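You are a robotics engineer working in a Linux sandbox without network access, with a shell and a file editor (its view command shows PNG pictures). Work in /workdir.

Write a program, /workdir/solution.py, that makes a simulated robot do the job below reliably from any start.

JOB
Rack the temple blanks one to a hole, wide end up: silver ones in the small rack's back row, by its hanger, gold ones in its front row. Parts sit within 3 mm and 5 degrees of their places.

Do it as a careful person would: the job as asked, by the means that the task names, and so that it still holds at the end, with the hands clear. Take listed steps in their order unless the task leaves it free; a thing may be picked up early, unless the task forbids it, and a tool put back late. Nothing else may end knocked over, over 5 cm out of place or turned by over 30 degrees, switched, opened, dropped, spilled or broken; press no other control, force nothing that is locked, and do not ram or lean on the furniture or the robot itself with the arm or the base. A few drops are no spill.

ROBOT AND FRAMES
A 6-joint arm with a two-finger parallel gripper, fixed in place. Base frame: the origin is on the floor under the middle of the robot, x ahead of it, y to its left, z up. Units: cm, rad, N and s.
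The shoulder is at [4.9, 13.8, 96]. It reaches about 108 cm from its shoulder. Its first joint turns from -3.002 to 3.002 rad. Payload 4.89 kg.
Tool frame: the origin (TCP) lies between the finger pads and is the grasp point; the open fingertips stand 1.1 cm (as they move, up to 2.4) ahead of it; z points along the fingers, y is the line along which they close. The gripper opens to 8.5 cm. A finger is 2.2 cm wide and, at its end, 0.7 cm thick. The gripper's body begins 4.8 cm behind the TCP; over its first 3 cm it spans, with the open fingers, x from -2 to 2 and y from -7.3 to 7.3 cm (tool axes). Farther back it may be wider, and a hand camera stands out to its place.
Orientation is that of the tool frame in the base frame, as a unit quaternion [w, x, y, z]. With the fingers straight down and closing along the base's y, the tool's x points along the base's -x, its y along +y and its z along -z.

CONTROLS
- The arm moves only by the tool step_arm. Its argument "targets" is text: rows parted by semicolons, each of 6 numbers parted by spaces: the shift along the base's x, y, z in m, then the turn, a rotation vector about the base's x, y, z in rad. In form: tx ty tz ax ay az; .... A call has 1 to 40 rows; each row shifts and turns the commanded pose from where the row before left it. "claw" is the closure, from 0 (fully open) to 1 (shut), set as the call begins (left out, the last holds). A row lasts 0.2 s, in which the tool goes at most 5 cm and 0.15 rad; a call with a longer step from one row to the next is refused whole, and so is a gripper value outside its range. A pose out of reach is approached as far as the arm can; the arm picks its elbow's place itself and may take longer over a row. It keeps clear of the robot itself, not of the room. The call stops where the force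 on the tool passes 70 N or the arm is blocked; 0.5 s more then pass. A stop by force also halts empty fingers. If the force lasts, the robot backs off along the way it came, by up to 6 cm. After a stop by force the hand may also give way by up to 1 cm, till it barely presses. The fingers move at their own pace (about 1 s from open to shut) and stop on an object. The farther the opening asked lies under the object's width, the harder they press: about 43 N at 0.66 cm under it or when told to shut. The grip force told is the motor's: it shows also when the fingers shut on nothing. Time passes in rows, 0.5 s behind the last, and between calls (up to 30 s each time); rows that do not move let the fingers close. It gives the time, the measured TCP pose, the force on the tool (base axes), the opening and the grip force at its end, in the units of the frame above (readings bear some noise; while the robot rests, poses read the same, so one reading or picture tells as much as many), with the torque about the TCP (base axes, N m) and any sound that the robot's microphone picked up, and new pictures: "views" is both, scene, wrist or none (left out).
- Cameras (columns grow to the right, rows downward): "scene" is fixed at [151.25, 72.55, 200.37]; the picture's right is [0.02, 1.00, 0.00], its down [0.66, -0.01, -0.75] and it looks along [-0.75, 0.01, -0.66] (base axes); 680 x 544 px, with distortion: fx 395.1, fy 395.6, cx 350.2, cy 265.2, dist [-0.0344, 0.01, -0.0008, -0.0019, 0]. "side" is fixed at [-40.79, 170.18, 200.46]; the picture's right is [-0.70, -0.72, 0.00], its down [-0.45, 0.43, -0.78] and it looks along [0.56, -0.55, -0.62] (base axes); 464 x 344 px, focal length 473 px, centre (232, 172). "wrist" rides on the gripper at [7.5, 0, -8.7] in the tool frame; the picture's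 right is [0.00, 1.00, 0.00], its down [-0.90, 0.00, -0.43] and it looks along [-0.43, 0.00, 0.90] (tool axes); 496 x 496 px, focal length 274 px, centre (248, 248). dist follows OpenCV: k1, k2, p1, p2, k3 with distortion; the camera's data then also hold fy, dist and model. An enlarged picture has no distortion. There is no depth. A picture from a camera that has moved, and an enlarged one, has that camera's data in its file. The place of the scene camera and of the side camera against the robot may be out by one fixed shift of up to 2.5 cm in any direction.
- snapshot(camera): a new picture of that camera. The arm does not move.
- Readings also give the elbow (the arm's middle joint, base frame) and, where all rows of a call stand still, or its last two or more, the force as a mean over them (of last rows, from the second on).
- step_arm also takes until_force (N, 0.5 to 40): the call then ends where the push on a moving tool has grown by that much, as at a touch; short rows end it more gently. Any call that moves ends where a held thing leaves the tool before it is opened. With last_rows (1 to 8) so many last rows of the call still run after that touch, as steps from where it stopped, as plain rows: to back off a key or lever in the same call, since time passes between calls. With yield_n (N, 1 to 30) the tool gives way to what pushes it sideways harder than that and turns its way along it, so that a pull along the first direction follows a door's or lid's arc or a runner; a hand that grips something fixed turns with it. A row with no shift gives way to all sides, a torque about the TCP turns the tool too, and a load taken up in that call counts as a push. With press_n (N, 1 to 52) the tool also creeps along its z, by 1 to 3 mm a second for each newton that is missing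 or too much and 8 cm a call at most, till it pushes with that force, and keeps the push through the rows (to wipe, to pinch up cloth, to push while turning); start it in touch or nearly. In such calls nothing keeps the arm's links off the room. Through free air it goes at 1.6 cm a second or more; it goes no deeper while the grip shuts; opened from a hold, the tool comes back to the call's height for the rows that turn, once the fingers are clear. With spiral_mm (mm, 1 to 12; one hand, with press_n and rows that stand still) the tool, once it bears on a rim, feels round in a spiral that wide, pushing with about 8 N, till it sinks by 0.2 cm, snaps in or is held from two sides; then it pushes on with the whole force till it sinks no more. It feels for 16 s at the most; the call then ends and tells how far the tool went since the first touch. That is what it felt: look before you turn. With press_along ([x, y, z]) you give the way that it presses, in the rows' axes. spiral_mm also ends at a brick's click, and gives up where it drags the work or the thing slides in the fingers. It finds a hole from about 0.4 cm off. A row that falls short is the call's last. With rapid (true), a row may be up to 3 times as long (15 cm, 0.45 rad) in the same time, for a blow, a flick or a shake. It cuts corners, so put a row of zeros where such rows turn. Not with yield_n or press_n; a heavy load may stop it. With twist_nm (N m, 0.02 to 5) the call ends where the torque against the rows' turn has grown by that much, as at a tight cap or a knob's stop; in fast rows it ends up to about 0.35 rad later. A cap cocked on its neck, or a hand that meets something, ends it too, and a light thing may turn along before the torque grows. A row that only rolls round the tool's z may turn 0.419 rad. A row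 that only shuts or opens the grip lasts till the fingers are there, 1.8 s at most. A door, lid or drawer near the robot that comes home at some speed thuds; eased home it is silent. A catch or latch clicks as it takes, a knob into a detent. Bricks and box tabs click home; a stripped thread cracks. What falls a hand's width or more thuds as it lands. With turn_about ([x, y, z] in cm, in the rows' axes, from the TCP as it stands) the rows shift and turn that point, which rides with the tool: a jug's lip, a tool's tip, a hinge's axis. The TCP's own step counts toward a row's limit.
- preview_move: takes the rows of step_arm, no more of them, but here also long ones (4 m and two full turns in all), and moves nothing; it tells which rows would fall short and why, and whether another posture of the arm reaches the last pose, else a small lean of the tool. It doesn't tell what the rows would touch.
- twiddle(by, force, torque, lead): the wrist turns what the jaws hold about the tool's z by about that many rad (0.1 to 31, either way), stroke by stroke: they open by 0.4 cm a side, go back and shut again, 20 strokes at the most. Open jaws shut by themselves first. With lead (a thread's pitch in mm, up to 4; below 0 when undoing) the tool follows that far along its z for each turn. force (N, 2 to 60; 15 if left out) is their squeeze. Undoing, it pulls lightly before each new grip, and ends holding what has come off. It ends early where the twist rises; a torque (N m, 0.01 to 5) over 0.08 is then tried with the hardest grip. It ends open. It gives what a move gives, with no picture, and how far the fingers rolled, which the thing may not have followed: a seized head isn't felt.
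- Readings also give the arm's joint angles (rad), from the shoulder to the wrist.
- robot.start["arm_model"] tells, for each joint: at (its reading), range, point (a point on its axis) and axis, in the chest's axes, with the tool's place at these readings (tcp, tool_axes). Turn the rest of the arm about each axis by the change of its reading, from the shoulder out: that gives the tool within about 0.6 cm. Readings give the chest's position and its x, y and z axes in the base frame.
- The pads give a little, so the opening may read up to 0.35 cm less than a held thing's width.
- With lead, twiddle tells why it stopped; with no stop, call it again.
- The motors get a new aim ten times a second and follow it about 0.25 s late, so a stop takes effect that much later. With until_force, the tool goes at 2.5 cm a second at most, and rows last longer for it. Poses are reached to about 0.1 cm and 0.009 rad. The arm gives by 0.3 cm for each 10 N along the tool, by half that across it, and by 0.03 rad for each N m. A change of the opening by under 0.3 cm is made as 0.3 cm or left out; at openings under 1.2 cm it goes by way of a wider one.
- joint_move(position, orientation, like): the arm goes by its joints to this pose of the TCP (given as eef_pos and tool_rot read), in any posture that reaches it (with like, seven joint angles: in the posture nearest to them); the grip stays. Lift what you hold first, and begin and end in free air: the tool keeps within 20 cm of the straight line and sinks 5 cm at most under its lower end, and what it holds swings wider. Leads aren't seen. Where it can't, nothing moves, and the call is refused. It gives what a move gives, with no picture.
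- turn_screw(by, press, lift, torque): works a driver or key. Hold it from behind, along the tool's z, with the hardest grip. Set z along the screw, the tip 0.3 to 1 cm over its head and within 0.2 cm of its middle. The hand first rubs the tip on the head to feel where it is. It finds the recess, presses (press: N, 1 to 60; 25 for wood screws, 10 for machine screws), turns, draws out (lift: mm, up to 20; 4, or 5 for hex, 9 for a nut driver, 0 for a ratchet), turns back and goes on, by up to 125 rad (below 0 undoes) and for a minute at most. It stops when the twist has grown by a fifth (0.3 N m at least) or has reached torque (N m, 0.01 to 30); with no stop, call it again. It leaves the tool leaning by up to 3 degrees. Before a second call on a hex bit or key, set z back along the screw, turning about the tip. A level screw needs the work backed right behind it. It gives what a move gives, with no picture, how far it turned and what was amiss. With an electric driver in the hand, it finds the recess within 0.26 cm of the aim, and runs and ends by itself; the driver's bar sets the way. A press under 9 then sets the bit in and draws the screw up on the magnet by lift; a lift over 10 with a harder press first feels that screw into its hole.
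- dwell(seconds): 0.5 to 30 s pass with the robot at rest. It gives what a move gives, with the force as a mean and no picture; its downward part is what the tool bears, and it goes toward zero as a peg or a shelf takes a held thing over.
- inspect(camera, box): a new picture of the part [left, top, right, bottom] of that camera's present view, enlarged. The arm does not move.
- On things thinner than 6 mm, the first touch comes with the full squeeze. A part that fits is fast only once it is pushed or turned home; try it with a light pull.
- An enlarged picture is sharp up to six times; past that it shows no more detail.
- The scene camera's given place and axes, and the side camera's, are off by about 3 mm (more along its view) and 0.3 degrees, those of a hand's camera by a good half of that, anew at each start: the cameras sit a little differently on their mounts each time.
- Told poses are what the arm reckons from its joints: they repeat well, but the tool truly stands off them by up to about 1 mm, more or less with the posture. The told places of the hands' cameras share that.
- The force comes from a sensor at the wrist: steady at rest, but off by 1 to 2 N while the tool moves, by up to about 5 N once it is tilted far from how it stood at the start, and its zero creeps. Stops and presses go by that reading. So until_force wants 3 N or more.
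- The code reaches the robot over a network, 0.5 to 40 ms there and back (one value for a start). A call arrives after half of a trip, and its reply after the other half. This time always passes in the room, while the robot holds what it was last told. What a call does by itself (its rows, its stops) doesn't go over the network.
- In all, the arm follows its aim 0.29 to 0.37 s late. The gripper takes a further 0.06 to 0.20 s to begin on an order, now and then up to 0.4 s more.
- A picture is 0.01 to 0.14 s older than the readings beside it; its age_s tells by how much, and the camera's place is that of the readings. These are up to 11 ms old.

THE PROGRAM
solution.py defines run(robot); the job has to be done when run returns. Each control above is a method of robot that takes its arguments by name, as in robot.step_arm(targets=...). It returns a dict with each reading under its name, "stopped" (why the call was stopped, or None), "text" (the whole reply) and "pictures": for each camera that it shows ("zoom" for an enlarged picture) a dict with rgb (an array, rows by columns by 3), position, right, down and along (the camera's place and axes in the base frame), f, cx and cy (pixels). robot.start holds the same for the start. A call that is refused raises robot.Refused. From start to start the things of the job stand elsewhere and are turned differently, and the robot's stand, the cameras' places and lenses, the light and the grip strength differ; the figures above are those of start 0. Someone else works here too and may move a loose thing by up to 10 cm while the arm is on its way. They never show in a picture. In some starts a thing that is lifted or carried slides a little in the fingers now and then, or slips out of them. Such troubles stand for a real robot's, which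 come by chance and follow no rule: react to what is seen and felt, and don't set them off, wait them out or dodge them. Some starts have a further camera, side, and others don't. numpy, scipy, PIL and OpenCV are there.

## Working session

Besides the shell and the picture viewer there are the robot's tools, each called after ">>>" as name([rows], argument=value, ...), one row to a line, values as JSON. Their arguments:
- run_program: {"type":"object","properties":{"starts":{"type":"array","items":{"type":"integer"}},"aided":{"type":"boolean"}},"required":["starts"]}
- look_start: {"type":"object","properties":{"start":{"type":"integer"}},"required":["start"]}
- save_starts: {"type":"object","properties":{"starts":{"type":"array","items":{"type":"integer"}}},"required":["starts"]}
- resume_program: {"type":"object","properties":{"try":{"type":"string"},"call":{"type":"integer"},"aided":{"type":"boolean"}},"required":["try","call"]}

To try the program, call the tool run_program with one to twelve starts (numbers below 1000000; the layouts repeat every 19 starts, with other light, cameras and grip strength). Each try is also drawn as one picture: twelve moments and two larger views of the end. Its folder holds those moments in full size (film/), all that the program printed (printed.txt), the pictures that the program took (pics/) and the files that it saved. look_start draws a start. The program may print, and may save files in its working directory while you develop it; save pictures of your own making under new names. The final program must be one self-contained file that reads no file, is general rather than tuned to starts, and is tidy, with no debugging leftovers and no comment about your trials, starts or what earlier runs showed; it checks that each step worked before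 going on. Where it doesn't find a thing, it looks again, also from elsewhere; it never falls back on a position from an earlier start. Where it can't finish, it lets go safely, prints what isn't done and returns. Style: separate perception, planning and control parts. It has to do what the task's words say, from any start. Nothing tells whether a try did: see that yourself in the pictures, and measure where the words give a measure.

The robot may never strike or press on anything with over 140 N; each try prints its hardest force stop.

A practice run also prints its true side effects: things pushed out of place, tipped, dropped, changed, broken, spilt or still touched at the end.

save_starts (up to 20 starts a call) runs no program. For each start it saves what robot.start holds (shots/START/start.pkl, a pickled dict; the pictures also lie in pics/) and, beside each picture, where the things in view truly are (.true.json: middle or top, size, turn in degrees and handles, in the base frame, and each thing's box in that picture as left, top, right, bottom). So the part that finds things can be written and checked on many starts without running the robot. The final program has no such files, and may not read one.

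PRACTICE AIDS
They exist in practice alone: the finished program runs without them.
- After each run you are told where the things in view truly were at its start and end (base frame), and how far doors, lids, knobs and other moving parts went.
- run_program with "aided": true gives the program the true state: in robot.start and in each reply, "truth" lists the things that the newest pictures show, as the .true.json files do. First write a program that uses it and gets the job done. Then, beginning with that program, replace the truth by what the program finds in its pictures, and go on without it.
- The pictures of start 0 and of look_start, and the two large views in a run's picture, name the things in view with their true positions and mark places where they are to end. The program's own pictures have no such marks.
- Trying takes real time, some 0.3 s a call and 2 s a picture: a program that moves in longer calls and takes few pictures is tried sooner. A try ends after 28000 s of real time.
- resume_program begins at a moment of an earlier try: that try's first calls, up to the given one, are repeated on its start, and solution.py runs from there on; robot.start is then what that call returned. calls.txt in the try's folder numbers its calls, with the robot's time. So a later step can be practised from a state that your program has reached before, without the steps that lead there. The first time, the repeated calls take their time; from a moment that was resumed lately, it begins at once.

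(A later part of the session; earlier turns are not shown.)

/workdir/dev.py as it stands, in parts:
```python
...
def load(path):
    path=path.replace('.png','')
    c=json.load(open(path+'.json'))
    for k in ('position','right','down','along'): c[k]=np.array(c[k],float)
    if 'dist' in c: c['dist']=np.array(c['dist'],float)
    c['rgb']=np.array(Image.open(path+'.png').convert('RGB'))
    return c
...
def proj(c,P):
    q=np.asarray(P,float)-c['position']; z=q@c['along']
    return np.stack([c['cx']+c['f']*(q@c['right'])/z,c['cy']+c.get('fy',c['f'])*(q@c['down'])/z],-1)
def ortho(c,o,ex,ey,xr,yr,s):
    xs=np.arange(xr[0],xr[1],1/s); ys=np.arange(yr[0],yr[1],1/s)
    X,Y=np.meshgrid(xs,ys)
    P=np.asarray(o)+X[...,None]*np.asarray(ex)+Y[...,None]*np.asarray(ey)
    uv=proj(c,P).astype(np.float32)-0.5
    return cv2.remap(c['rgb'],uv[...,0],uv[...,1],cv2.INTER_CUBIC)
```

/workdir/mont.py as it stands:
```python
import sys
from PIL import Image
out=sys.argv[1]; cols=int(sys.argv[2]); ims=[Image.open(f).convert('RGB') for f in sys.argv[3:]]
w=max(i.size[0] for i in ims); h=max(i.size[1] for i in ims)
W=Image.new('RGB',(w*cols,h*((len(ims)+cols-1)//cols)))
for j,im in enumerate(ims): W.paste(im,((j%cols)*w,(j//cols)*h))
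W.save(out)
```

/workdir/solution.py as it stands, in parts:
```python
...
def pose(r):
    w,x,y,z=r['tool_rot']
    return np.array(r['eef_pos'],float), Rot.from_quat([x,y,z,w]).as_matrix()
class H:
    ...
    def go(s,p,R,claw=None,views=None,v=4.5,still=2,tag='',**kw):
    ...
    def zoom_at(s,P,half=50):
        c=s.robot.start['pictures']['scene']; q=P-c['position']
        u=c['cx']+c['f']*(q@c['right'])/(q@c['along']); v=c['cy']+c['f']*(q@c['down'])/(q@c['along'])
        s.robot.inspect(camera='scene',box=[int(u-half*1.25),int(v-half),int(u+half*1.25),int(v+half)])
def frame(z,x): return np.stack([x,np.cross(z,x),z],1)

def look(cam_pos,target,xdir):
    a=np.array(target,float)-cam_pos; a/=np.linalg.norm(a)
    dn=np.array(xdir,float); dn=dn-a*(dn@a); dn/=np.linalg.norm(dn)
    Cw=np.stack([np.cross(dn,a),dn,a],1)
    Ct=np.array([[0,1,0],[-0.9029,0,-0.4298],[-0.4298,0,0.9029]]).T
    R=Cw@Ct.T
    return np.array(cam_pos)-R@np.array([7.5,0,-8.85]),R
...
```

```bash
cd /workdir; R=$(ls -d runs/* | tail -1); echo $R; grep "PROBE\|^over\|^in\|^\[\|^open" $R/printed.txt | cut -c1-200; P=$R/pics; python3 mont.py tmp/a.png 4 $P/*zoom.png
```

```text
runs/005_start7
[{'name': 'silver temple blank', 'centre': [32.3, 66.5, 78.1], 'size': [0.8, 0.3, 10.4], 'yaw': -28.0, 'tilt': 90, 'foot_top_z': [77.9, 78.2]}, {'name': 'gold temple blank', 'centre': [34.7, 64.9, 78.
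over 42.2 at [58.49 53.71 94.75] err [ 0.025 -0.003 -0.008] [ 0.291 -0.231 -0.006] F [0.4, 0.2, 1.5] w 0.76 39.0 None [0.546, 0.675, 0.0, 1.915, 3.719, 1.354, -0.099]
over 43.5 at [58.49 53.71 94.75] err [ 0.025 -0.003 -0.008] [-0.107  0.223 -0.136] F [0.9, 0.2, 1.7] w 0.76 38.7 None [0.546, 0.67, 0.0, 1.915, 3.705, 1.356, -0.101]
over 44.7 at [58.49 53.7  94.75] err [ 0.025 -0.013 -0.008] [-0.107  0.223 -0.136] F [0.6, 0.1, 1.4] w 0.76 38.6 None [0.546, 0.67, 0.0, 1.915, 3.705, 1.354, -0.101]
over 46.0 at [58.48 53.71 94.74] err [ 0.015 -0.003 -0.018] [-0.03  -0.535  0.016] F [0.5, 0.1, 1.4] w 0.76 38.9 None [0.548, 0.675, 0.0, 1.915, 3.719, 1.36, -0.106]
in1 48.9 at [58.41 53.77 92.59] err [-0.055  0.057  0.032] [-0.052  0.112  0.32 ] F [0.3, 0.7, 2.2] w 0.76 39.5 None [0.545, 0.717, 0.0, 1.913, 3.751, 1.347, -0.105]
PROBE 81.8 +f 0 [-0.007  0.069 81.83 ] [0.86 1.19] [-0.06, 0.29, 0.09] 0.76
PROBE 81.8 +f 0.15 [ 0.094 -0.052 81.818] [0.83 0.44] [-0.08, 0.22, 0.12] 0.76
PROBE 81.8 +f 0.25 [ 0.268 -0.023 81.741] [ 0.54 -0.06] [-0.12, 0.21, 0.09] 0.76
PROBE 81.8 +f 0.35 [ 0.439  0.013 81.848] [-0.01  0.41] [-0.12, 0.26, 0.1] 0.76
PROBE 81.8 +f 0.45 [ 0.317 -0.058 81.832] [0.5  0.16] [-0.1, 0.22, 0.09] 0.76
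PROBE 81.8 +f 0.55 [ 0.58   0.096 81.745] [0.06 0.57] [-0.06, 0.31, 0.13] 0.76
PROBE 81.8 -f 0 [ 0.057 -0.034 81.784] [1.73 0.43] [-0.05, 0.19, 0.06] 0.76
PROBE 81.8 -f 0.15 [-0.055  0.036 81.798] [2.12 1.1 ] [0.06, 0.19, 0.08] 0.76
PROBE 81.8 -f 0.25 [-0.27  -0.005 81.831] [2.6  1.03] [0.02, 0.21, 0.08] 0.76
PROBE 81.8 -f 0.35 [-0.394 -0.039 81.795] [2.73 1.16] [-0.02, 0.21, 0.05] 0.76
PROBE 81.8 -f 0.45 [-0.417  0.027 81.805] [2.84 1.11] [0.08, 0.19, 0.06] 0.76
PROBE 81.8 -f 0.55 [-0.526 -0.006 81.804] [2.86 0.88] [0.02, 0.1, 0.02] 0.76
PROBE 81.8 +l 0 [-0.049 -0.085 81.819] [ 0.71 -0.18] [-0.13, 0.18, 0.08] 0.76
PROBE 81.8 +l 0.15 [-0.07   0.12  81.829] [ 0.41 -0.07] [-0.16, 0.15, 0.02] 0.76
PROBE 81.8 +l 0.25 [-0.039  0.312 81.731] [ 1.05 -0.2 ] [-0.16, 0.16, 0.05] 0.76
PROBE 81.8 +l 0.35 [ 0.029  0.288 81.857] [ 0.49 -0.64] [-0.07, 0.13, 0.09] 0.76
PROBE 81.8 +l 0.45 [ 0.035  0.397 81.859] [ 0.62 -2.02] [-0.27, 0.06, 0.02] 0.76
PROBE 81.8 +l 0.55 [-0.026  0.594 81.752] [ 0.04 -2.89] [-0.28, 0.1, 0.1] 0.76
PROBE 81.8 -l 0 [ 0.046  0.113 81.745] [0.86 0.5 ] [-0.21, 0.27, 0.0] 0.76
PROBE 81.8 -l 0.15 [-0.046 -0.186 81.849] [0.3  1.87] [-0.05, 0.31, 0.04] 0.76
PROBE 81.8 -l 0.25 [-0.022 -0.216 81.773] [0.95 2.14] [-0.03, 0.34, 0.04] 0.76
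PROBE 81.8 -l 0.35 [ 0.056 -0.401 81.821] [0.93 1.36] [-0.11, 0.29, 0.07] 0.76
PROBE 81.8 -l 0.45 [ 0.05  -0.403 81.8  ] [0.44 1.84] [-0.03, 0.36, 0.12] 0.76
PROBE 81.8 -l 0.55 [ 0.032 -0.522 81.813] [1.89 1.63] [0.08, 0.19, 0.08] 0.76
[{'name': 'silver temple blank', 'centre': [59.7, 54.7, 87.0], 'size': [0.8, 0.3, 10.4], 'yaw': -45.0, 'tilt': 1, 'foot_top_z': [81.8, 92.2]}, {'name': 'small coating rack', 'centre': [61.0, 50.8, 91.
in1 89.1 at [58.44 53.66 89.02] err [-0.025 -0.053 -0.038] [ 0.011  0.1   -0.212] F [1.0, 0.3, 2.0] w 0.76 38.3 None [0.548, 0.796, 0.0, 1.906, 3.826, 1.358, -0.101]
PROBE 78.3 +f 0 [-0.032 -0.019 78.348] [ 0.62 -0.49] [-0.15, 0.21, 0.1] 0.76
PROBE 78.3 +f 0.15 [ 0.098 -0.058 78.249] [ 0.74 -0.23] [-0.15, 0.2, 0.09] 0.76
PROBE 78.3 +f 0.25 [ 0.318  0.003 78.32 ] [-0.49 -1.1 ] [-0.29, 0.19, 0.05] 0.76
PROBE 78.3 +f 0.35 [ 0.36   0.064 78.336] [ 0.21 -0.57] [-0.18, 0.15, 0.02] 0.76
PROBE 78.3 +f 0.45 [ 0.424  0.01  78.292] [ 0.19 -1.08] [-0.22, 0.2, 0.1] 0.76
PROBE 78.3 +f 0.55 [ 0.539  0.002 78.317] [-1.18 -1.68] [-0.33, 0.23, 0.04] 0.76
PROBE 78.3 -f 0 [ 0.046 -0.037 78.329] [ 1.11 -0.28] [-0.13, 0.2, 0.1] 0.76
PROBE 78.3 -f 0.15 [-0.037  0.044 78.234] [ 1.76 -1.2 ] [-0.25, 0.15, -0.02] 0.76
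PROBE 78.3 -f 0.25 [-0.234  0.021 78.325] [ 3.13 -0.57] [-0.07, 0.1, 0.05] 0.76
PROBE 78.3 -f 0.35 [-0.365 -0.018 78.317] [3.14 0.54] [-0.03, 0.14, 0.05] 0.76
PROBE 78.3 -f 0.45 [-0.503 -0.037 78.298] [ 2.61 -0.08] [-0.04, 0.1, 0.05] 0.76
PROBE 78.3 -f 0.55 [-0.565  0.076 78.295] [ 2.76 -0.58] [-0.06, 0.16, 0.09] 0.76
PROBE 78.3 +l 0 [-0.04   0.016 78.259] [ 0.77 -0.06] [-0.17, 0.19, 0.04] 0.76
PROBE 78.3 +l 0.15 [-0.041  0.113 78.309] [ 0.76 -0.42] [-0.15, 0.2, 0.09] 0.76
PROBE 78.3 +l 0.25 [-0.045  0.189 78.31 ] [ 0.77 -0.83] [-0.23, 0.21, 0.08] 0.76
PROBE 78.3 +l 0.35 [ 0.101  0.282 78.361] [-0.08 -2.29] [-0.33, 0.16, 0.05] 0.76
PROBE 78.3 +l 0.45 [ 0.087  0.489 78.27 ] [ 0.26 -2.57] [-0.28, 0.13, 0.05] 0.76
PROBE 78.3 +l 0.55 [-0.054  0.523 78.262] [ 0.47 -2.06] [-0.22, 0.05, -0.01] 0.76
PROBE 78.3 -l 0 [-0.008  0.097 78.375] [ 1.12 -0.05] [-0.16, 0.19, 0.02] 0.76
PROBE 78.3 -l 0.15 [-0.027 -0.071 78.285] [0.89 2.19] [-0.05, 0.28, 0.04] 0.76
PROBE 78.3 -l 0.25 [-0.01  -0.292 78.273] [1.27 2.18] [-0.06, 0.22, 0.02] 0.76
PROBE 78.3 -l 0.35 [ 0.019 -0.354 78.267] [1.75 1.62] [-0.12, 0.23, 0.0] 0.76
PROBE 78.3 -l 0.45 [ 0.012 -0.393 78.367] [1.43 2.25] [-0.02, 0.27, 0.08] 0.76
PROBE 78.3 -l 0.55 [-0.054 -0.611 78.264] [2.02 2.06] [-0.04, 0.26, 0.08] 0.76
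[{'name': 'silver temple blank', 'centre': [59.7, 54.8, 83.6], 'size': [0.8, 0.3, 10.4], 'yaw': -45.0, 'tilt': 1, 'foot_top_z': [78.4, 88.8]}, {'name': 'small coating rack', 'centre': [61.0, 50.6, 91.
in2 127.5 at [58.5  53.68 88.7 ] err [ 0.035 -0.033  1.942] [-0.039 -0.263  0.083] F [1.1, 0.6, 2.4] w 0.76 38.4 stopped in row 7: the force on the tool changed by as much as was asked; the commanded 
open 129.3 at [58.49 53.69 88.7 ] err [-0.01  0.01  0.  ] [0.034 0.319 0.274] F [0.5, 0.3, 2.0] w 1.35 0.0 None [0.545, 0.801, 0.0, 1.904, 3.824, 1.349, -0.103]
[{'name': 'silver temple blank', 'centre': [59.8, 54.8, 83.2], 'size': [0.8, 0.3, 10.4], 'yaw': -45.0, 'tilt': 0, 'foot_top_z': [78.0, 88.4]}, {'name': 'small coating rack', 'centre': [61.0, 50.6, 91.
```

View /workdir/tmp/a.png

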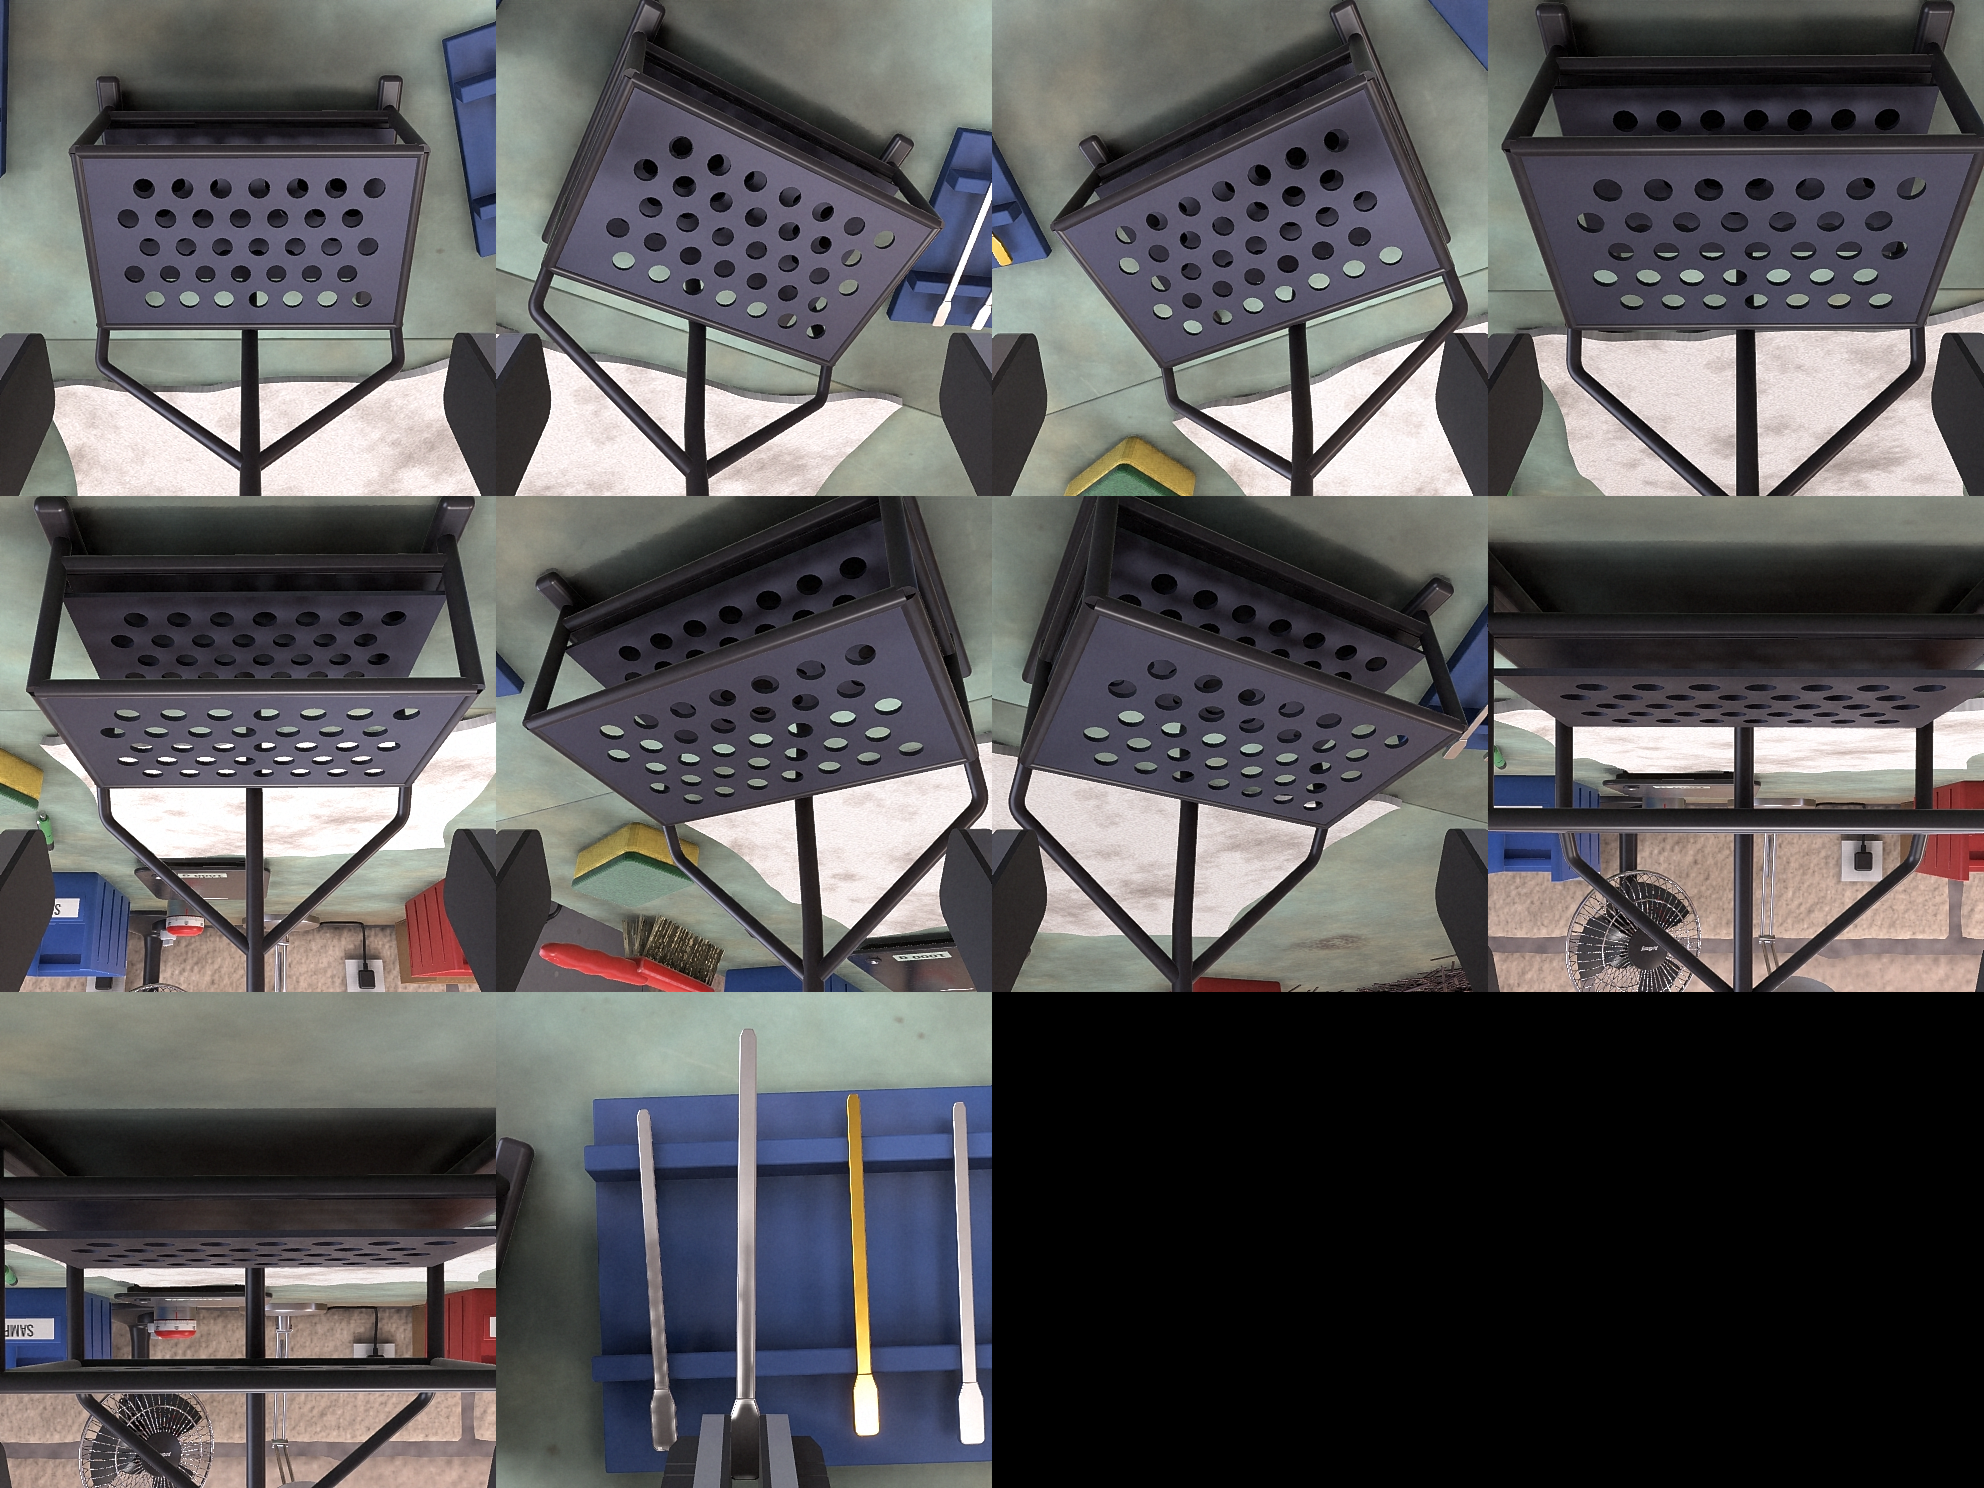

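```bash
cd /workdir; cat > calib.py <<'EOF'
from dev import *
import glob,sys
from scipy.optimize import least_squares
from scipy.spatial.transform import Rotation as Rot
np.set_printoptions(precision=3,suppress=True,linewidth=200)
f=np.array([1,1,0])/2**.5;l=np.array([-1,1,0])/2**.5;Z=np.array([0,0,1.])
S=25
def holes(p=1.62,q=1.39,st=0.405):
    return np.array([[(k-3)*p+(st if r%2==0 else -st),(r-2)*q] for r in range(5) for k in range(7)])
def detect(c,o,z,H,rad=0.45,win=0.4):
    im=ortho(c,o+Z*z,l,f,(-8,8),(-5,5),S).astype(np.float32)
    L=np.log(cv2.GaussianBlur(im,(0,0),0.7)+8)
    med=np.log(cv2.medianBlur(im.astype(np.uint8),2*int(1.1*S)+1).astype(np.float32)+8)
    D=np.clip(np.linalg.norm(L-med,axis=2)/0.35,0,1)
    n=int(0.75*S); yy,xx=np.mgrid[-n:n+1,-n:n+1]; rr=np.hypot(xx,yy)/S
    a=np.clip((rad-rr)*S+.5,0,1)*np.clip((rr-rad+0.2)*S+.5,0,1); b=np.clip((rr-rad)*S+.5,0,1)*np.clip((rad+0.2-rr)*S+.5,0,1)
    Rsp=cv2.filter2D(D,-1,(a/a.sum()-b/b.sum()).astype(np.float32))
    out=[];w=int(win*S)
    for i,h in enumerate(H):
        x,y=int(round((h[0]+8)*S)),int(round((h[1]+5)*S))
        sub=Rsp[y-w:y+w+1,x-w:x+w+1]; j,k=np.unravel_index(sub.argmax(),sub.shape)
        if 0<j<2*w and 0<k<2*w and sub[j,k]>0.3:
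            dx=0.5*(sub[j,k-1]-sub[j,k+1])/(sub[j,k-1]+sub[j,k+1]-2*sub[j,k]); dy=0.5*(sub[j-1,k]-sub[j+1,k])/(sub[j-1,k]+sub[j+1,k]-2*sub[j,k])
            P=o+Z*z+l*((x-w+k+dx)/S-8)+f*((y-w+j+dy)/S-5)
            out.append((i,proj(c,P),sub[j,k]))
    return out,im,D
if __name__=='__main__':
    o=np.array([60.6,50.7,0])-0.7*f
    cs=[load(p) for p in sorted(glob.glob('runs/005_start7/pics/*zoom.png'))[:7]]
    obs=[];vis=[]
    for n,c in enumerate(cs):
        d,im,D=detect(c,o,82.9,holes()); obs+=[(n,i,uv,0) for i,uv,s in d]; print(n,len(d),np.mean([s for _,_,s in d]),[round(np.mean([s for _,_,s in detect(c,o,82.9,holes(),r)[0]]),2) for r in (0.38,0.41,0.44,0.47,0.5)])
        vis.append(np.vstack([np.clip(im*2,0,255).astype(np.uint8),np.dstack([D*255]*3).astype(np.uint8)]))
    for n in (3,4,5,6):
        d,im,D=detect(cs[n],o,79.0,holes()[:(14 if n==4 else 7)],win=0.5); obs+=[(n,i,uv,1) for i,uv,s in d]; print(len(d))
    Image.fromarray(np.vstack([np.hstack(vis[:4]),np.hstack(vis[3:7])])).save('tmp/a.png')
    def res(x):
        H=holes(*x[4:7]); ca,sa=np.cos(x[3]),np.sin(x[3]); r=[]
        for n,i,uv,low in obs:
            c=dict(cs[n]); C=np.stack([c['right'],c['down'],c['along']],1); c['position']=c['position']+C@x[7:10]; C=C@Rot.from_rotvec(x[10:13]).as_matrix(); c['right'],c['down'],c['along']=C.T
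            P=o+Z*(x[13] if low else x[2])+l*(x[0]+ca*H[i,0]-sa*H[i,1])+f*(x[1]+sa*H[i,0]+ca*H[i,1])
            r+=list(proj(c,P)-uv)
        return np.r_[r,x[7:10]/0.17,x[10:13]/0.003]
    s=least_squares(res,[0,0,82.9,0,1.62,1.39,.405,0,0,0,0,0,0,79],loss='soft_l1',f_scale=0.5)
    print(s.x,np.median(np.abs(s.fun)))
    R=s.fun[:-6].reshape(-1,2); N=np.array([o_[0] for o_ in obs])
    for n in range(7): print(n,np.median(R[N==n],0),R[N==n].std(0))
EOF
python3 calib.py
```

```text
0 35 0.7592069 [np.float32(0.49), np.float32(0.6), np.float32(0.72), np.float32(0.81), np.float32(0.76)]
1 35 0.7533199 [np.float32(0.49), np.float32(0.6), np.float32(0.72), np.float32(0.8), np.float32(0.76)]
2 2 0.6912136 [np.float32(0.48), np.float32(0.57), np.float32(0.66), np.float32(0.72), np.float32(0.7)]
3 0 nan [np.float32(0.45), np.float64(nan), np.float64(nan), np.float64(nan), np.float64(nan)]
4 0 nan [np.float64(nan), np.float64(nan), np.float64(nan), np.float64(nan), np.float64(nan)]
5 0 nan [np.float64(nan), np.float64(nan), np.float64(nan), np.float64(nan), np.float64(nan)]
6 0 nan [np.float64(nan), np.float64(nan), np.float64(nan), np.float64(nan), np.float64(nan)]
0
1
2
1
[ 0.132  0.23  83.878 -0.002  1.563  1.35   0.392 -0.028  0.515 -0.001 -0.002  0.002 -0.001 79.928] 0.10136252079338703
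0 [0.101 0.117] [0.114 0.156]
1 [-0.04  -0.074] [0.108 0.128]
2 [-4.794 -5.208] [0.146 0.073]
3 [nan nan] [nan nan]
4 [-3.714  2.969] [0. 0.]
5 [-5.168 -0.116] [0.204 0.104]
6 [-0.17  -1.737] [0. 0.]
numpy/_core/fromnumeric.py:3860: RuntimeWarning: Mean of empty slice.
  return _methods._mean(a, axis=axis, dtype=dtype,
numpy/_core/_methods.py:144: RuntimeWarning: invalid value encountered in scalar divide
  ret = ret.dtype.type(ret / rcount)
numpy/_core/_methods.py:136: RuntimeWarning: invalid value encountered in divide
  ret = um.true_divide(
numpy/_core/_methods.py:222: RuntimeWarning: Degrees of freedom <= 0 for slice
  ret = _var(a, axis=axis, dtype=dtype, out=out, ddof=ddof,
numpy/_core/_methods.py:180: RuntimeWarning: invalid value encountered in divide
  arrmean = um.true_divide(arrmean, div, out=arrmean,
numpy/_core/_methods.py:211: RuntimeWarning: invalid value encountered in divide
  ret = um.true_divide(
```

View /workdir/tmp/a.png

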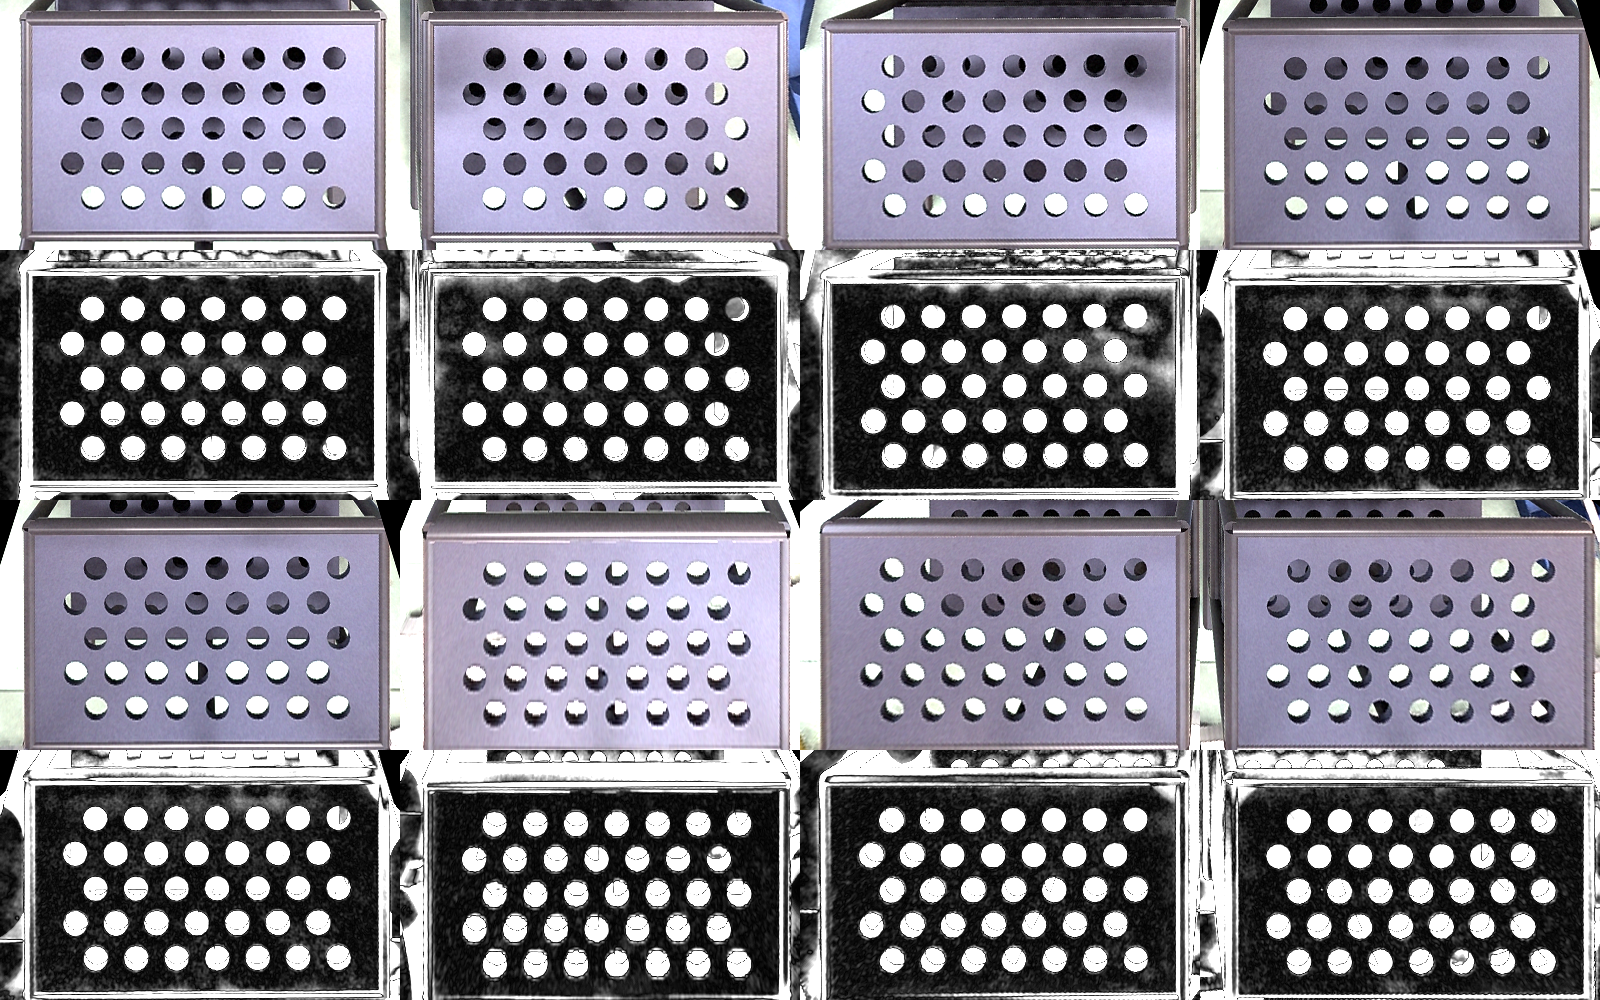

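```bash
cd /workdir; sed -i 's/-0.7\*f/-0.55*f/; s/82\.9/83.2/g; s/79\.0,/79.3,/; s/win=0.4/win=0.6/; s/rad=0.45/rad=0.47/;s/p=1.62,q=1.39,st=0.405/p=1.6,q=1.386,st=0.4/' calib.py; python3 calib.py 2>&1 | sed 's/np.float32//g'
```

```text
0 35 0.8088078 [(0.51), (0.63), (0.74), (0.81), (0.74)]
1 35 0.8086923 [(0.51), (0.63), (0.74), (0.81), (0.74)]
2 35 0.79159176 [(0.51), (0.62), (0.73), (0.79), (0.72)]
3 35 0.8049766 [(0.52), (0.63), (0.74), (0.8), (0.73)]
4 35 0.76324457 [(0.48), (0.59), (0.69), (0.76), (0.72)]
5 35 0.79955006 [(0.51), (0.62), (0.73), (0.8), (0.74)]
6 35 0.8055087 [(0.5), (0.62), (0.73), (0.81), (0.75)]
0
14
2
2
[ 0.041  0.247 83.543 -0.009  1.584  1.382  0.396 -0.382  0.044 -0.022 -0.017  0.009 -0.004 79.583] 0.5540465774573704
0 [2.035 1.801] [0.171 0.291]
1 [-0.467  0.516] [0.187 0.775]
2 [-0.093 -2.388] [0.267 0.339]
3 [-0.141 -0.316] [0.356 0.137]
4 [-0.375  0.323] [0.258 0.61 ]
5 [0.1   1.028] [0.255 1.055]
6 [ 0.418 -2.54 ] [0.41  0.618]
```

```bash
cd /workdir; cat > calib2.py <<'EOF'
from calib import *
o=np.array([60.6,50.7,0])-0.55*f
def one(c,o,z=83.2,H=holes()):
    d,im,D=detect(c,o,z,H)
    idx=[i for i,_,_ in d]; uv=np.array([u for _,u,_ in d])
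    def res(x,tilt):
        ca,sa=np.cos(x[3]),np.sin(x[3]); h=H[idx]
        P=o+Z*x[2]+np.outer(x[0]+ca*h[:,0]-sa*h[:,1],l)+np.outer(x[1]+sa*h[:,0]+ca*h[:,1],f)+tilt*np.outer(x[4]*h[:,0]+x[5]*h[:,1],Z)
        return (proj(c,P)-uv).ravel()
    a=least_squares(res,[0,0,z,0,0,0],args=(0,),loss='soft_l1',f_scale=0.5);b=least_squares(res,[0,0,z,0,0,0],args=(1,),loss='soft_l1',f_scale=0.5)
    print(len(d),a.x[:4],round(a.fun.std(),2),b.x,round(b.fun.std(),2))
for p in sorted(glob.glob('runs/005_start7/pics/*zoom.png'))[:7]: one(load(p),o)
print()
for n in ('001','018','031'): one(load(f'runs/004_start7/pics/{n}_wrist'),o)
print()
for n in ('006_zoom','008_zoom','004_wrist','007_wrist'): one(load(f'runs/003_start0/pics/{n}'),np.array([78.3,47.2,0])-0.55*f)
print('lower')
one(load(sorted(glob.glob('runs/005_start7/pics/*zoom.png'))[4]),o,79.3,holes()[:21])
one(load(sorted(glob.glob('runs/005_start7/pics/*zoom.png'))[7]),o+0.3*f,79.5,holes()[:21])
EOF
python3 calib2.py
```

```text
35 [ 0.116 -0.128 83.07  -0.001] 0.09 [ 0.117 -0.131 83.077 -0.001 -0.001 -0.003] 0.08
35 [ 0.123 -0.111 83.109 -0.   ] 0.1 [ 0.123 -0.11  83.108 -0.001  0.002 -0.004] 0.08
35 [ 0.222  0.185 83.073 -0.004] 0.12 [ 0.224  0.184 83.076 -0.003 -0.002 -0.005] 0.09
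35 [ 0.256  0.192 83.069 -0.003] 0.16 [ 0.256  0.183 83.078 -0.002 -0.001 -0.005] 0.09
35 [ 0.248  0.234 83.059 -0.001] 0.13 [ 0.248  0.227 83.062 -0.001 -0.    -0.003] 0.07
35 [ 0.25   0.215 83.073 -0.003] 0.18 [ 0.252  0.211 83.075 -0.002 -0.001 -0.005] 0.09
35 [ 0.253  0.21  83.116 -0.001] 0.12 [ 0.25   0.206 83.12  -0.002  0.    -0.003] 0.08

35 [ 0.112 -0.114 83.078 -0.002] 0.08 [ 0.113 -0.118 83.082 -0.    -0.002 -0.001] 0.08
33 [ 0.093 -0.076 83.074  0.002] 0.14 [ 0.095 -0.091 83.08   0.001  0.001 -0.003] 0.13
35 [ 0.087 -0.074 83.082  0.002] 0.11 [ 0.089 -0.087 83.088  0.001  0.001 -0.004] 0.08

35 [-0.006 -0.32  83.451 -0.002] 0.12 [-0.007 -0.314 83.443 -0.002  0.     0.003] 0.11
35 [-0.028 -0.421 83.36  -0.001] 0.16 [-0.028 -0.423 83.362 -0.001  0.    -0.001] 0.16
35 [-0.014 -0.313 83.439 -0.002] 0.16 [-0.014 -0.313 83.439 -0.002  0.    -0.   ] 0.16
35 [-0.032 -0.424 83.373 -0.001] 0.16 [-0.032 -0.422 83.372 -0.001  0.001  0.002] 0.16
lower
21 [ 0.246  0.216 79.084 -0.002] 0.21 [ 0.242  0.21  79.08   0.003 -0.004 -0.006] 0.15
10 [ 0.236  2.62  79.101  0.001] 0.3 [ 0.236  2.619 79.1    0.001 -0.    -0.003] 0.29
```

```bash
cd /workdir; python3 - <<'EOF'
from dev import *
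def projd(c,P):
    q=P-c['position']; z=q@c['along']; x=(q@c['right'])/z; y=(q@c['down'])/z
    if 'dist' in c:
        k1,k2,p1,p2,k3=c['dist']; r2=x*x+y*y; g=1+r2*(k1+r2*(k2+r2*k3))
        x,y=x*g+2*p1*x*y+p2*(r2+2*x*x),y*g+p1*(r2+2*y*y)+2*p2*x*y
    return np.stack([c['cx']+c['f']*x,c['cy']+c.get('fy',c['f'])*y],-1)
ims=[]
for i in range(19):
    c=load(f'shots/{i}/pics/000_scene')
    X,Y=np.meshgrid(np.arange(10,120,1/3.6),np.arange(105,-5,-1/3.6))
    uv=projd(c,np.dstack([X,Y,X*0+77])).astype(np.float32)-.5
    ims.append(cv2.remap(c['rgb'],uv[...,0],uv[...,1],cv2.INTER_CUBIC))
ims.append(ims[0]*0)
Image.fromarray(np.vstack([np.hstack(ims[k:k+5]) for k in range(0,20,5)])).save('tmp/a.png')
EOF
```

```text
(no output)
```

View /workdir/tmp/a.png

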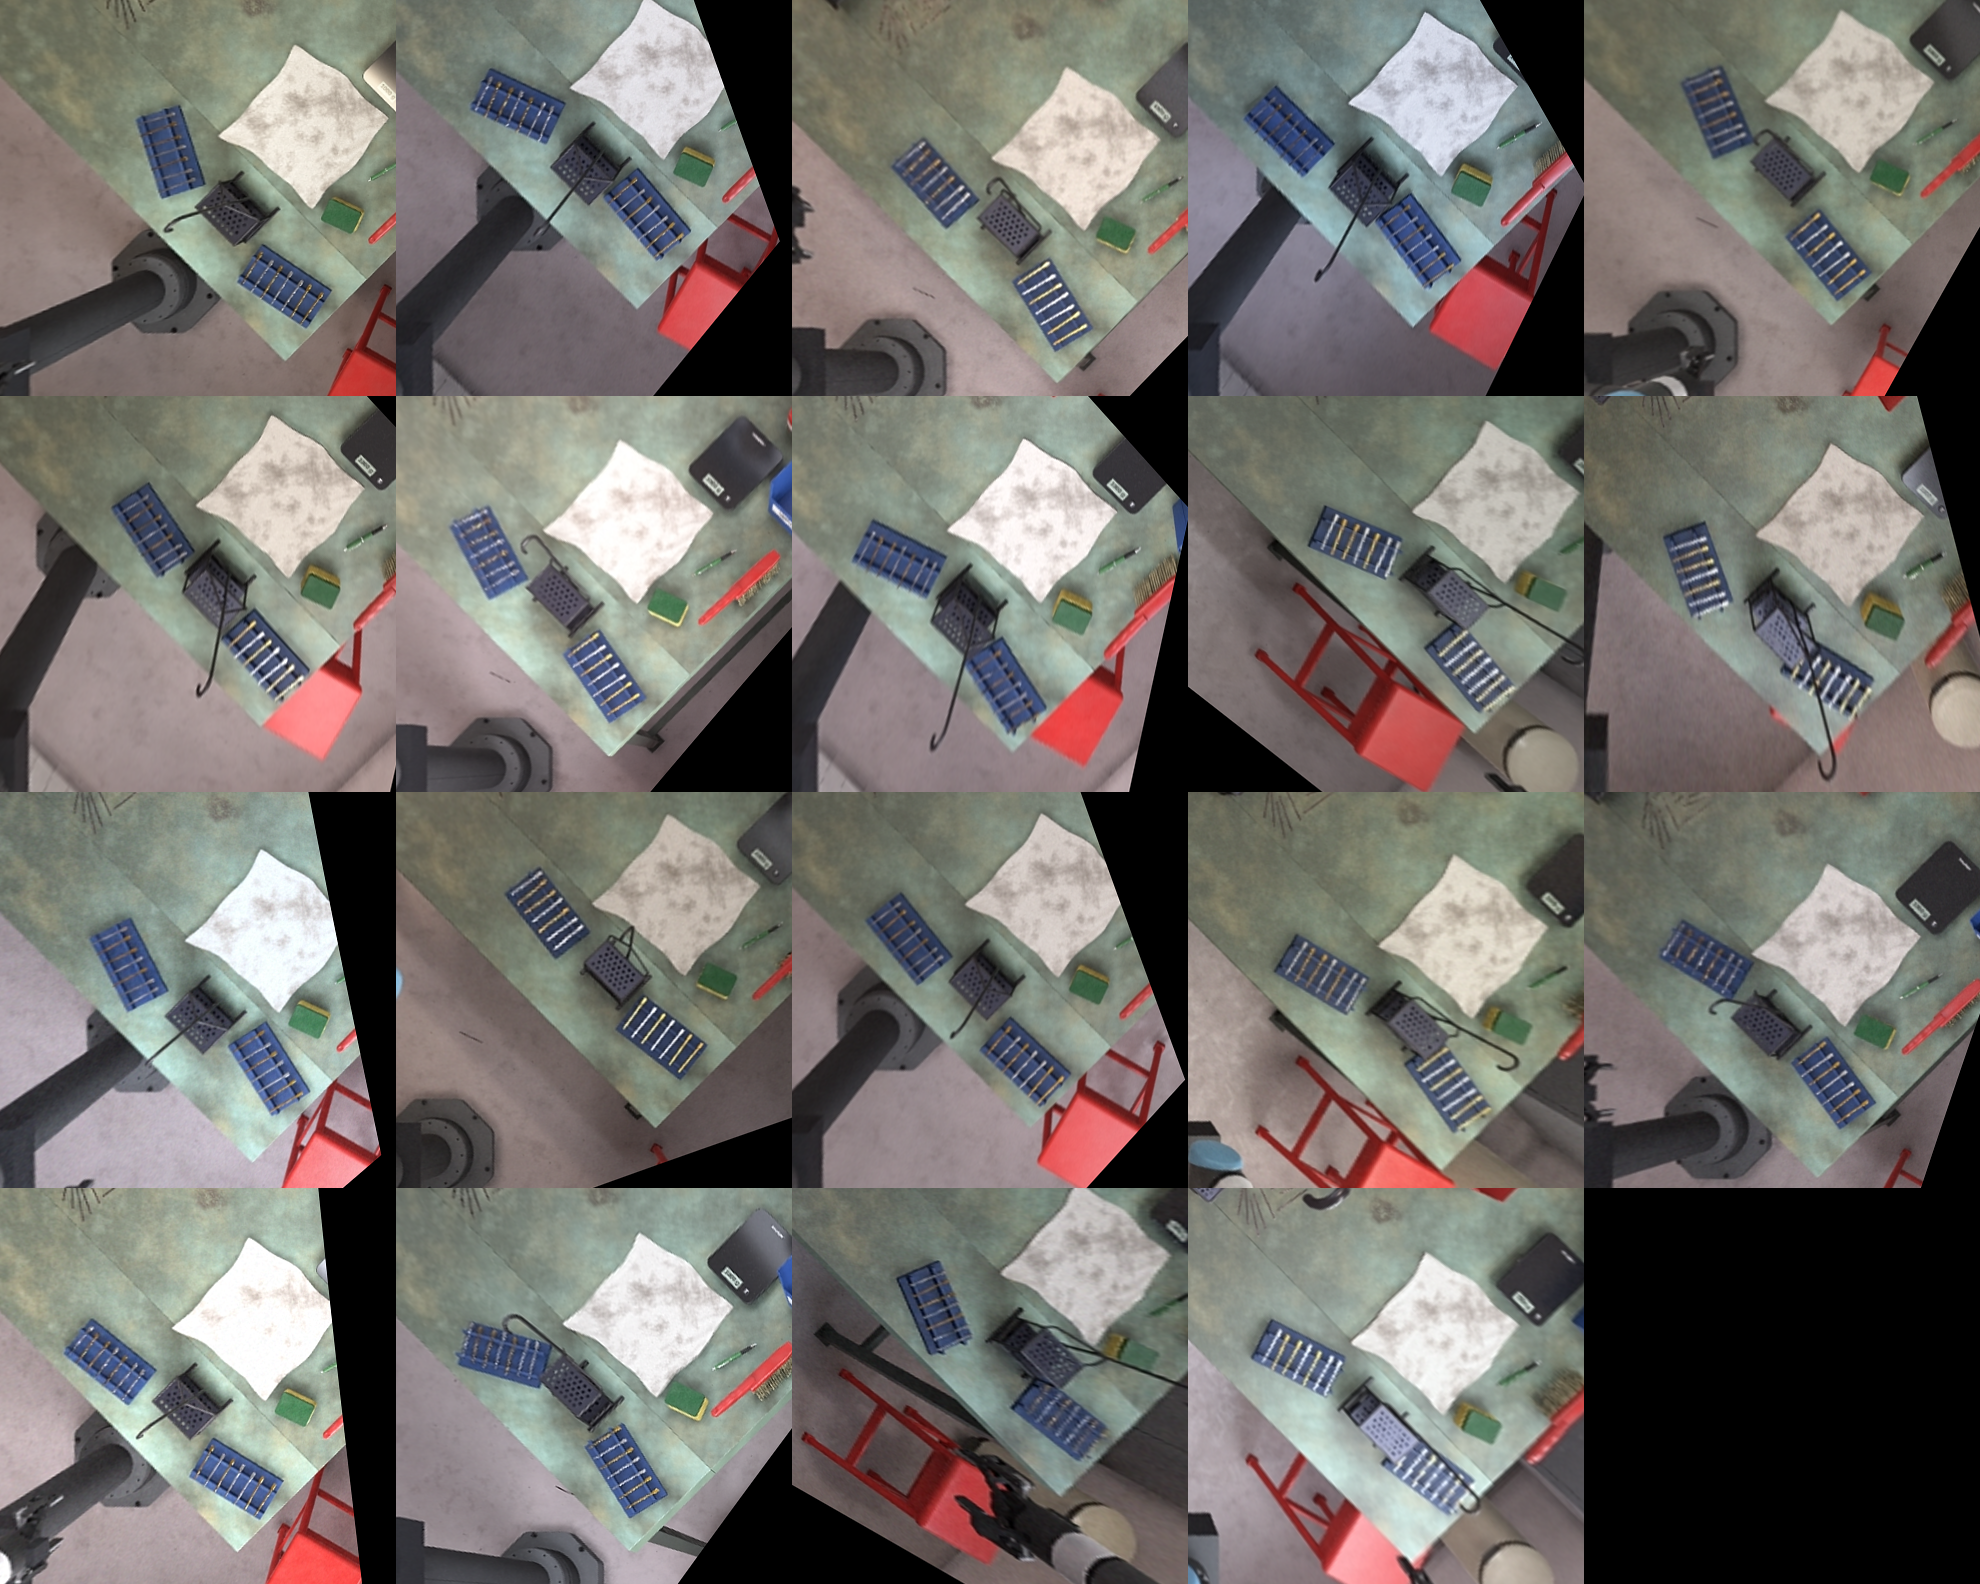

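```bash
cd /workdir; python3 - <<'EOF'
s=open('solution.py').read()
s=s[:s.index('def run')]+'''
import cv2
def boards(c):
    X,Y=np.meshgrid(np.arange(0,115,.5),np.arange(-10,105,.5))
    q=np.dstack([X,Y,X*0+77])-c['position']; z=q@c['along']
    im=cv2.remap(c['rgb'],(c['cx']+c['f']*(q@c['right'])/z).astype(np.float32),(c['cy']+c['f']*(q@c['down'])/z).astype(np.float32),cv2.INTER_LINEAR).astype(np.float32)+8
    m=((im[...,2]>1.35*im[...,0])&(im[...,2]>1.2*im[...,1])&(np.hypot(X,Y)<110)).astype(np.float32)
    m=cv2.GaussianBlur(m,(0,0),8); out=[]
    for k in range(2):
        j=np.unravel_index(m.argmax(),m.shape); out.append(np.array([X[j],Y[j],78])); m[np.hypot(X-X[j],Y-Y[j])<22]=0
    return sorted(out,key=lambda p:-p[1])
def run(robot):
    h=H(robot)
    c=robot.start['pictures']['scene']
    B=boards(c); print(B)
    mid=(B[0]+B[1])/2; l=B[0]-B[1]; l/=np.linalg.norm(l); f=np.cross(l,Z)
    p0,R0=pose(h.r)
    if c['f']<322:
        P=np.array([45,25,112.]); v=P-c['position']; v/=np.linalg.norm(v)
        z=-Z+v*(v@Z); z/=np.linalg.norm(z)
        for x in (v if v[0]<0 else -v,np.cross(v,z) if np.cross(v,z)[0]<0 else -np.cross(v,z)):
            h.go(P,frame(z,x),claw=1-1.5/8.5); h.zoom_at(P-z*15,55); h.zoom_at(P-z*2,20)
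    p,R=look(mid-f*22+Z*44,mid,f); h.go(p,R,claw=0,views='wrist')
    for b in B:
        rad=b*[1,1,0]; rad/=np.linalg.norm(rad)
        p,R=look(b-rad*14+Z*20,b,rad)
        h.go(p*[1,1,0]+Z*104-f*8,R)
        h.go(p,R,views='wrist')
        robot.inspect(camera='wrist',box=[88,88,408,408])
        print(h.r['truth'])
        h.go(p*[1,1,0]+Z*104-f*8,R)
'''
open('solution.py','w').write(s)
import sys; sys.path.insert(0,'/workdir')
from solution import *
import pickle
for i in range(19): print(i,boards(pickle.load(open(f'/workdir/shots/{i}/start.pkl','rb'))['pictures']['scene']))
EOF
```

```text
0 [array([57.5, 60.5, 78. ]), array([88., 26., 78.])]
1 [array([46. , 74.5, 78. ]), array([79.5, 45.5, 78. ])]
2 [array([51.5, 50. , 78. ]), array([81.5, 19.5, 78. ])]
3 [array([39. , 66.5, 78. ]), array([73. , 37.5, 78. ])]
4 [array([48.5, 69. , 78. ]), array([77. , 33.5, 78. ])]
5 [array([52.5, 68. , 78. ]), array([82.5, 34.5, 78. ])]
6 [array([37.5, 57. , 78. ]), array([67.5, 26.5, 78. ])]
7 [array([40.5, 59.5, 78. ]), array([68., 25., 78.])]
8 [array([49.5, 67.5, 78. ]), array([81., 36., 78.])]
9 [array([38.5, 64.5, 78. ]), array([82. , 28.5, 78. ])]
10 [array([47., 54., 78.]), array([84., 28., 78.])]
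11 [array([54. , 67.5, 78. ]), array([83., 37., 78.])]
12 [array([43.5, 62.5, 78. ]), array([74.5, 30. , 78. ])]
13 [array([41., 57., 78.]), array([80.5, 22.5, 78. ])]
14 [array([47.5, 56. , 78. ]), array([78.5, 24. , 78. ])]
15 [array([41.5, 55.5, 78. ]), array([75. , 24.5, 78. ])]
16 [array([43.5, 57.5, 78. ]), array([73. , 26.5, 78. ])]
17 [array([50.5, 68.5, 78. ]), array([86., 40., 78.])]
18 [array([44.5, 57. , 78. ]), array([ 6. , -6.5, 78. ])]
```

```bash
cd /workdir; sed -i 's/&(np.hypot(X,Y)<110))/\&(np.hypot(X,Y)<110)\&(np.hypot(X,Y)>40))/' solution.py
```

```text
(no output)
```

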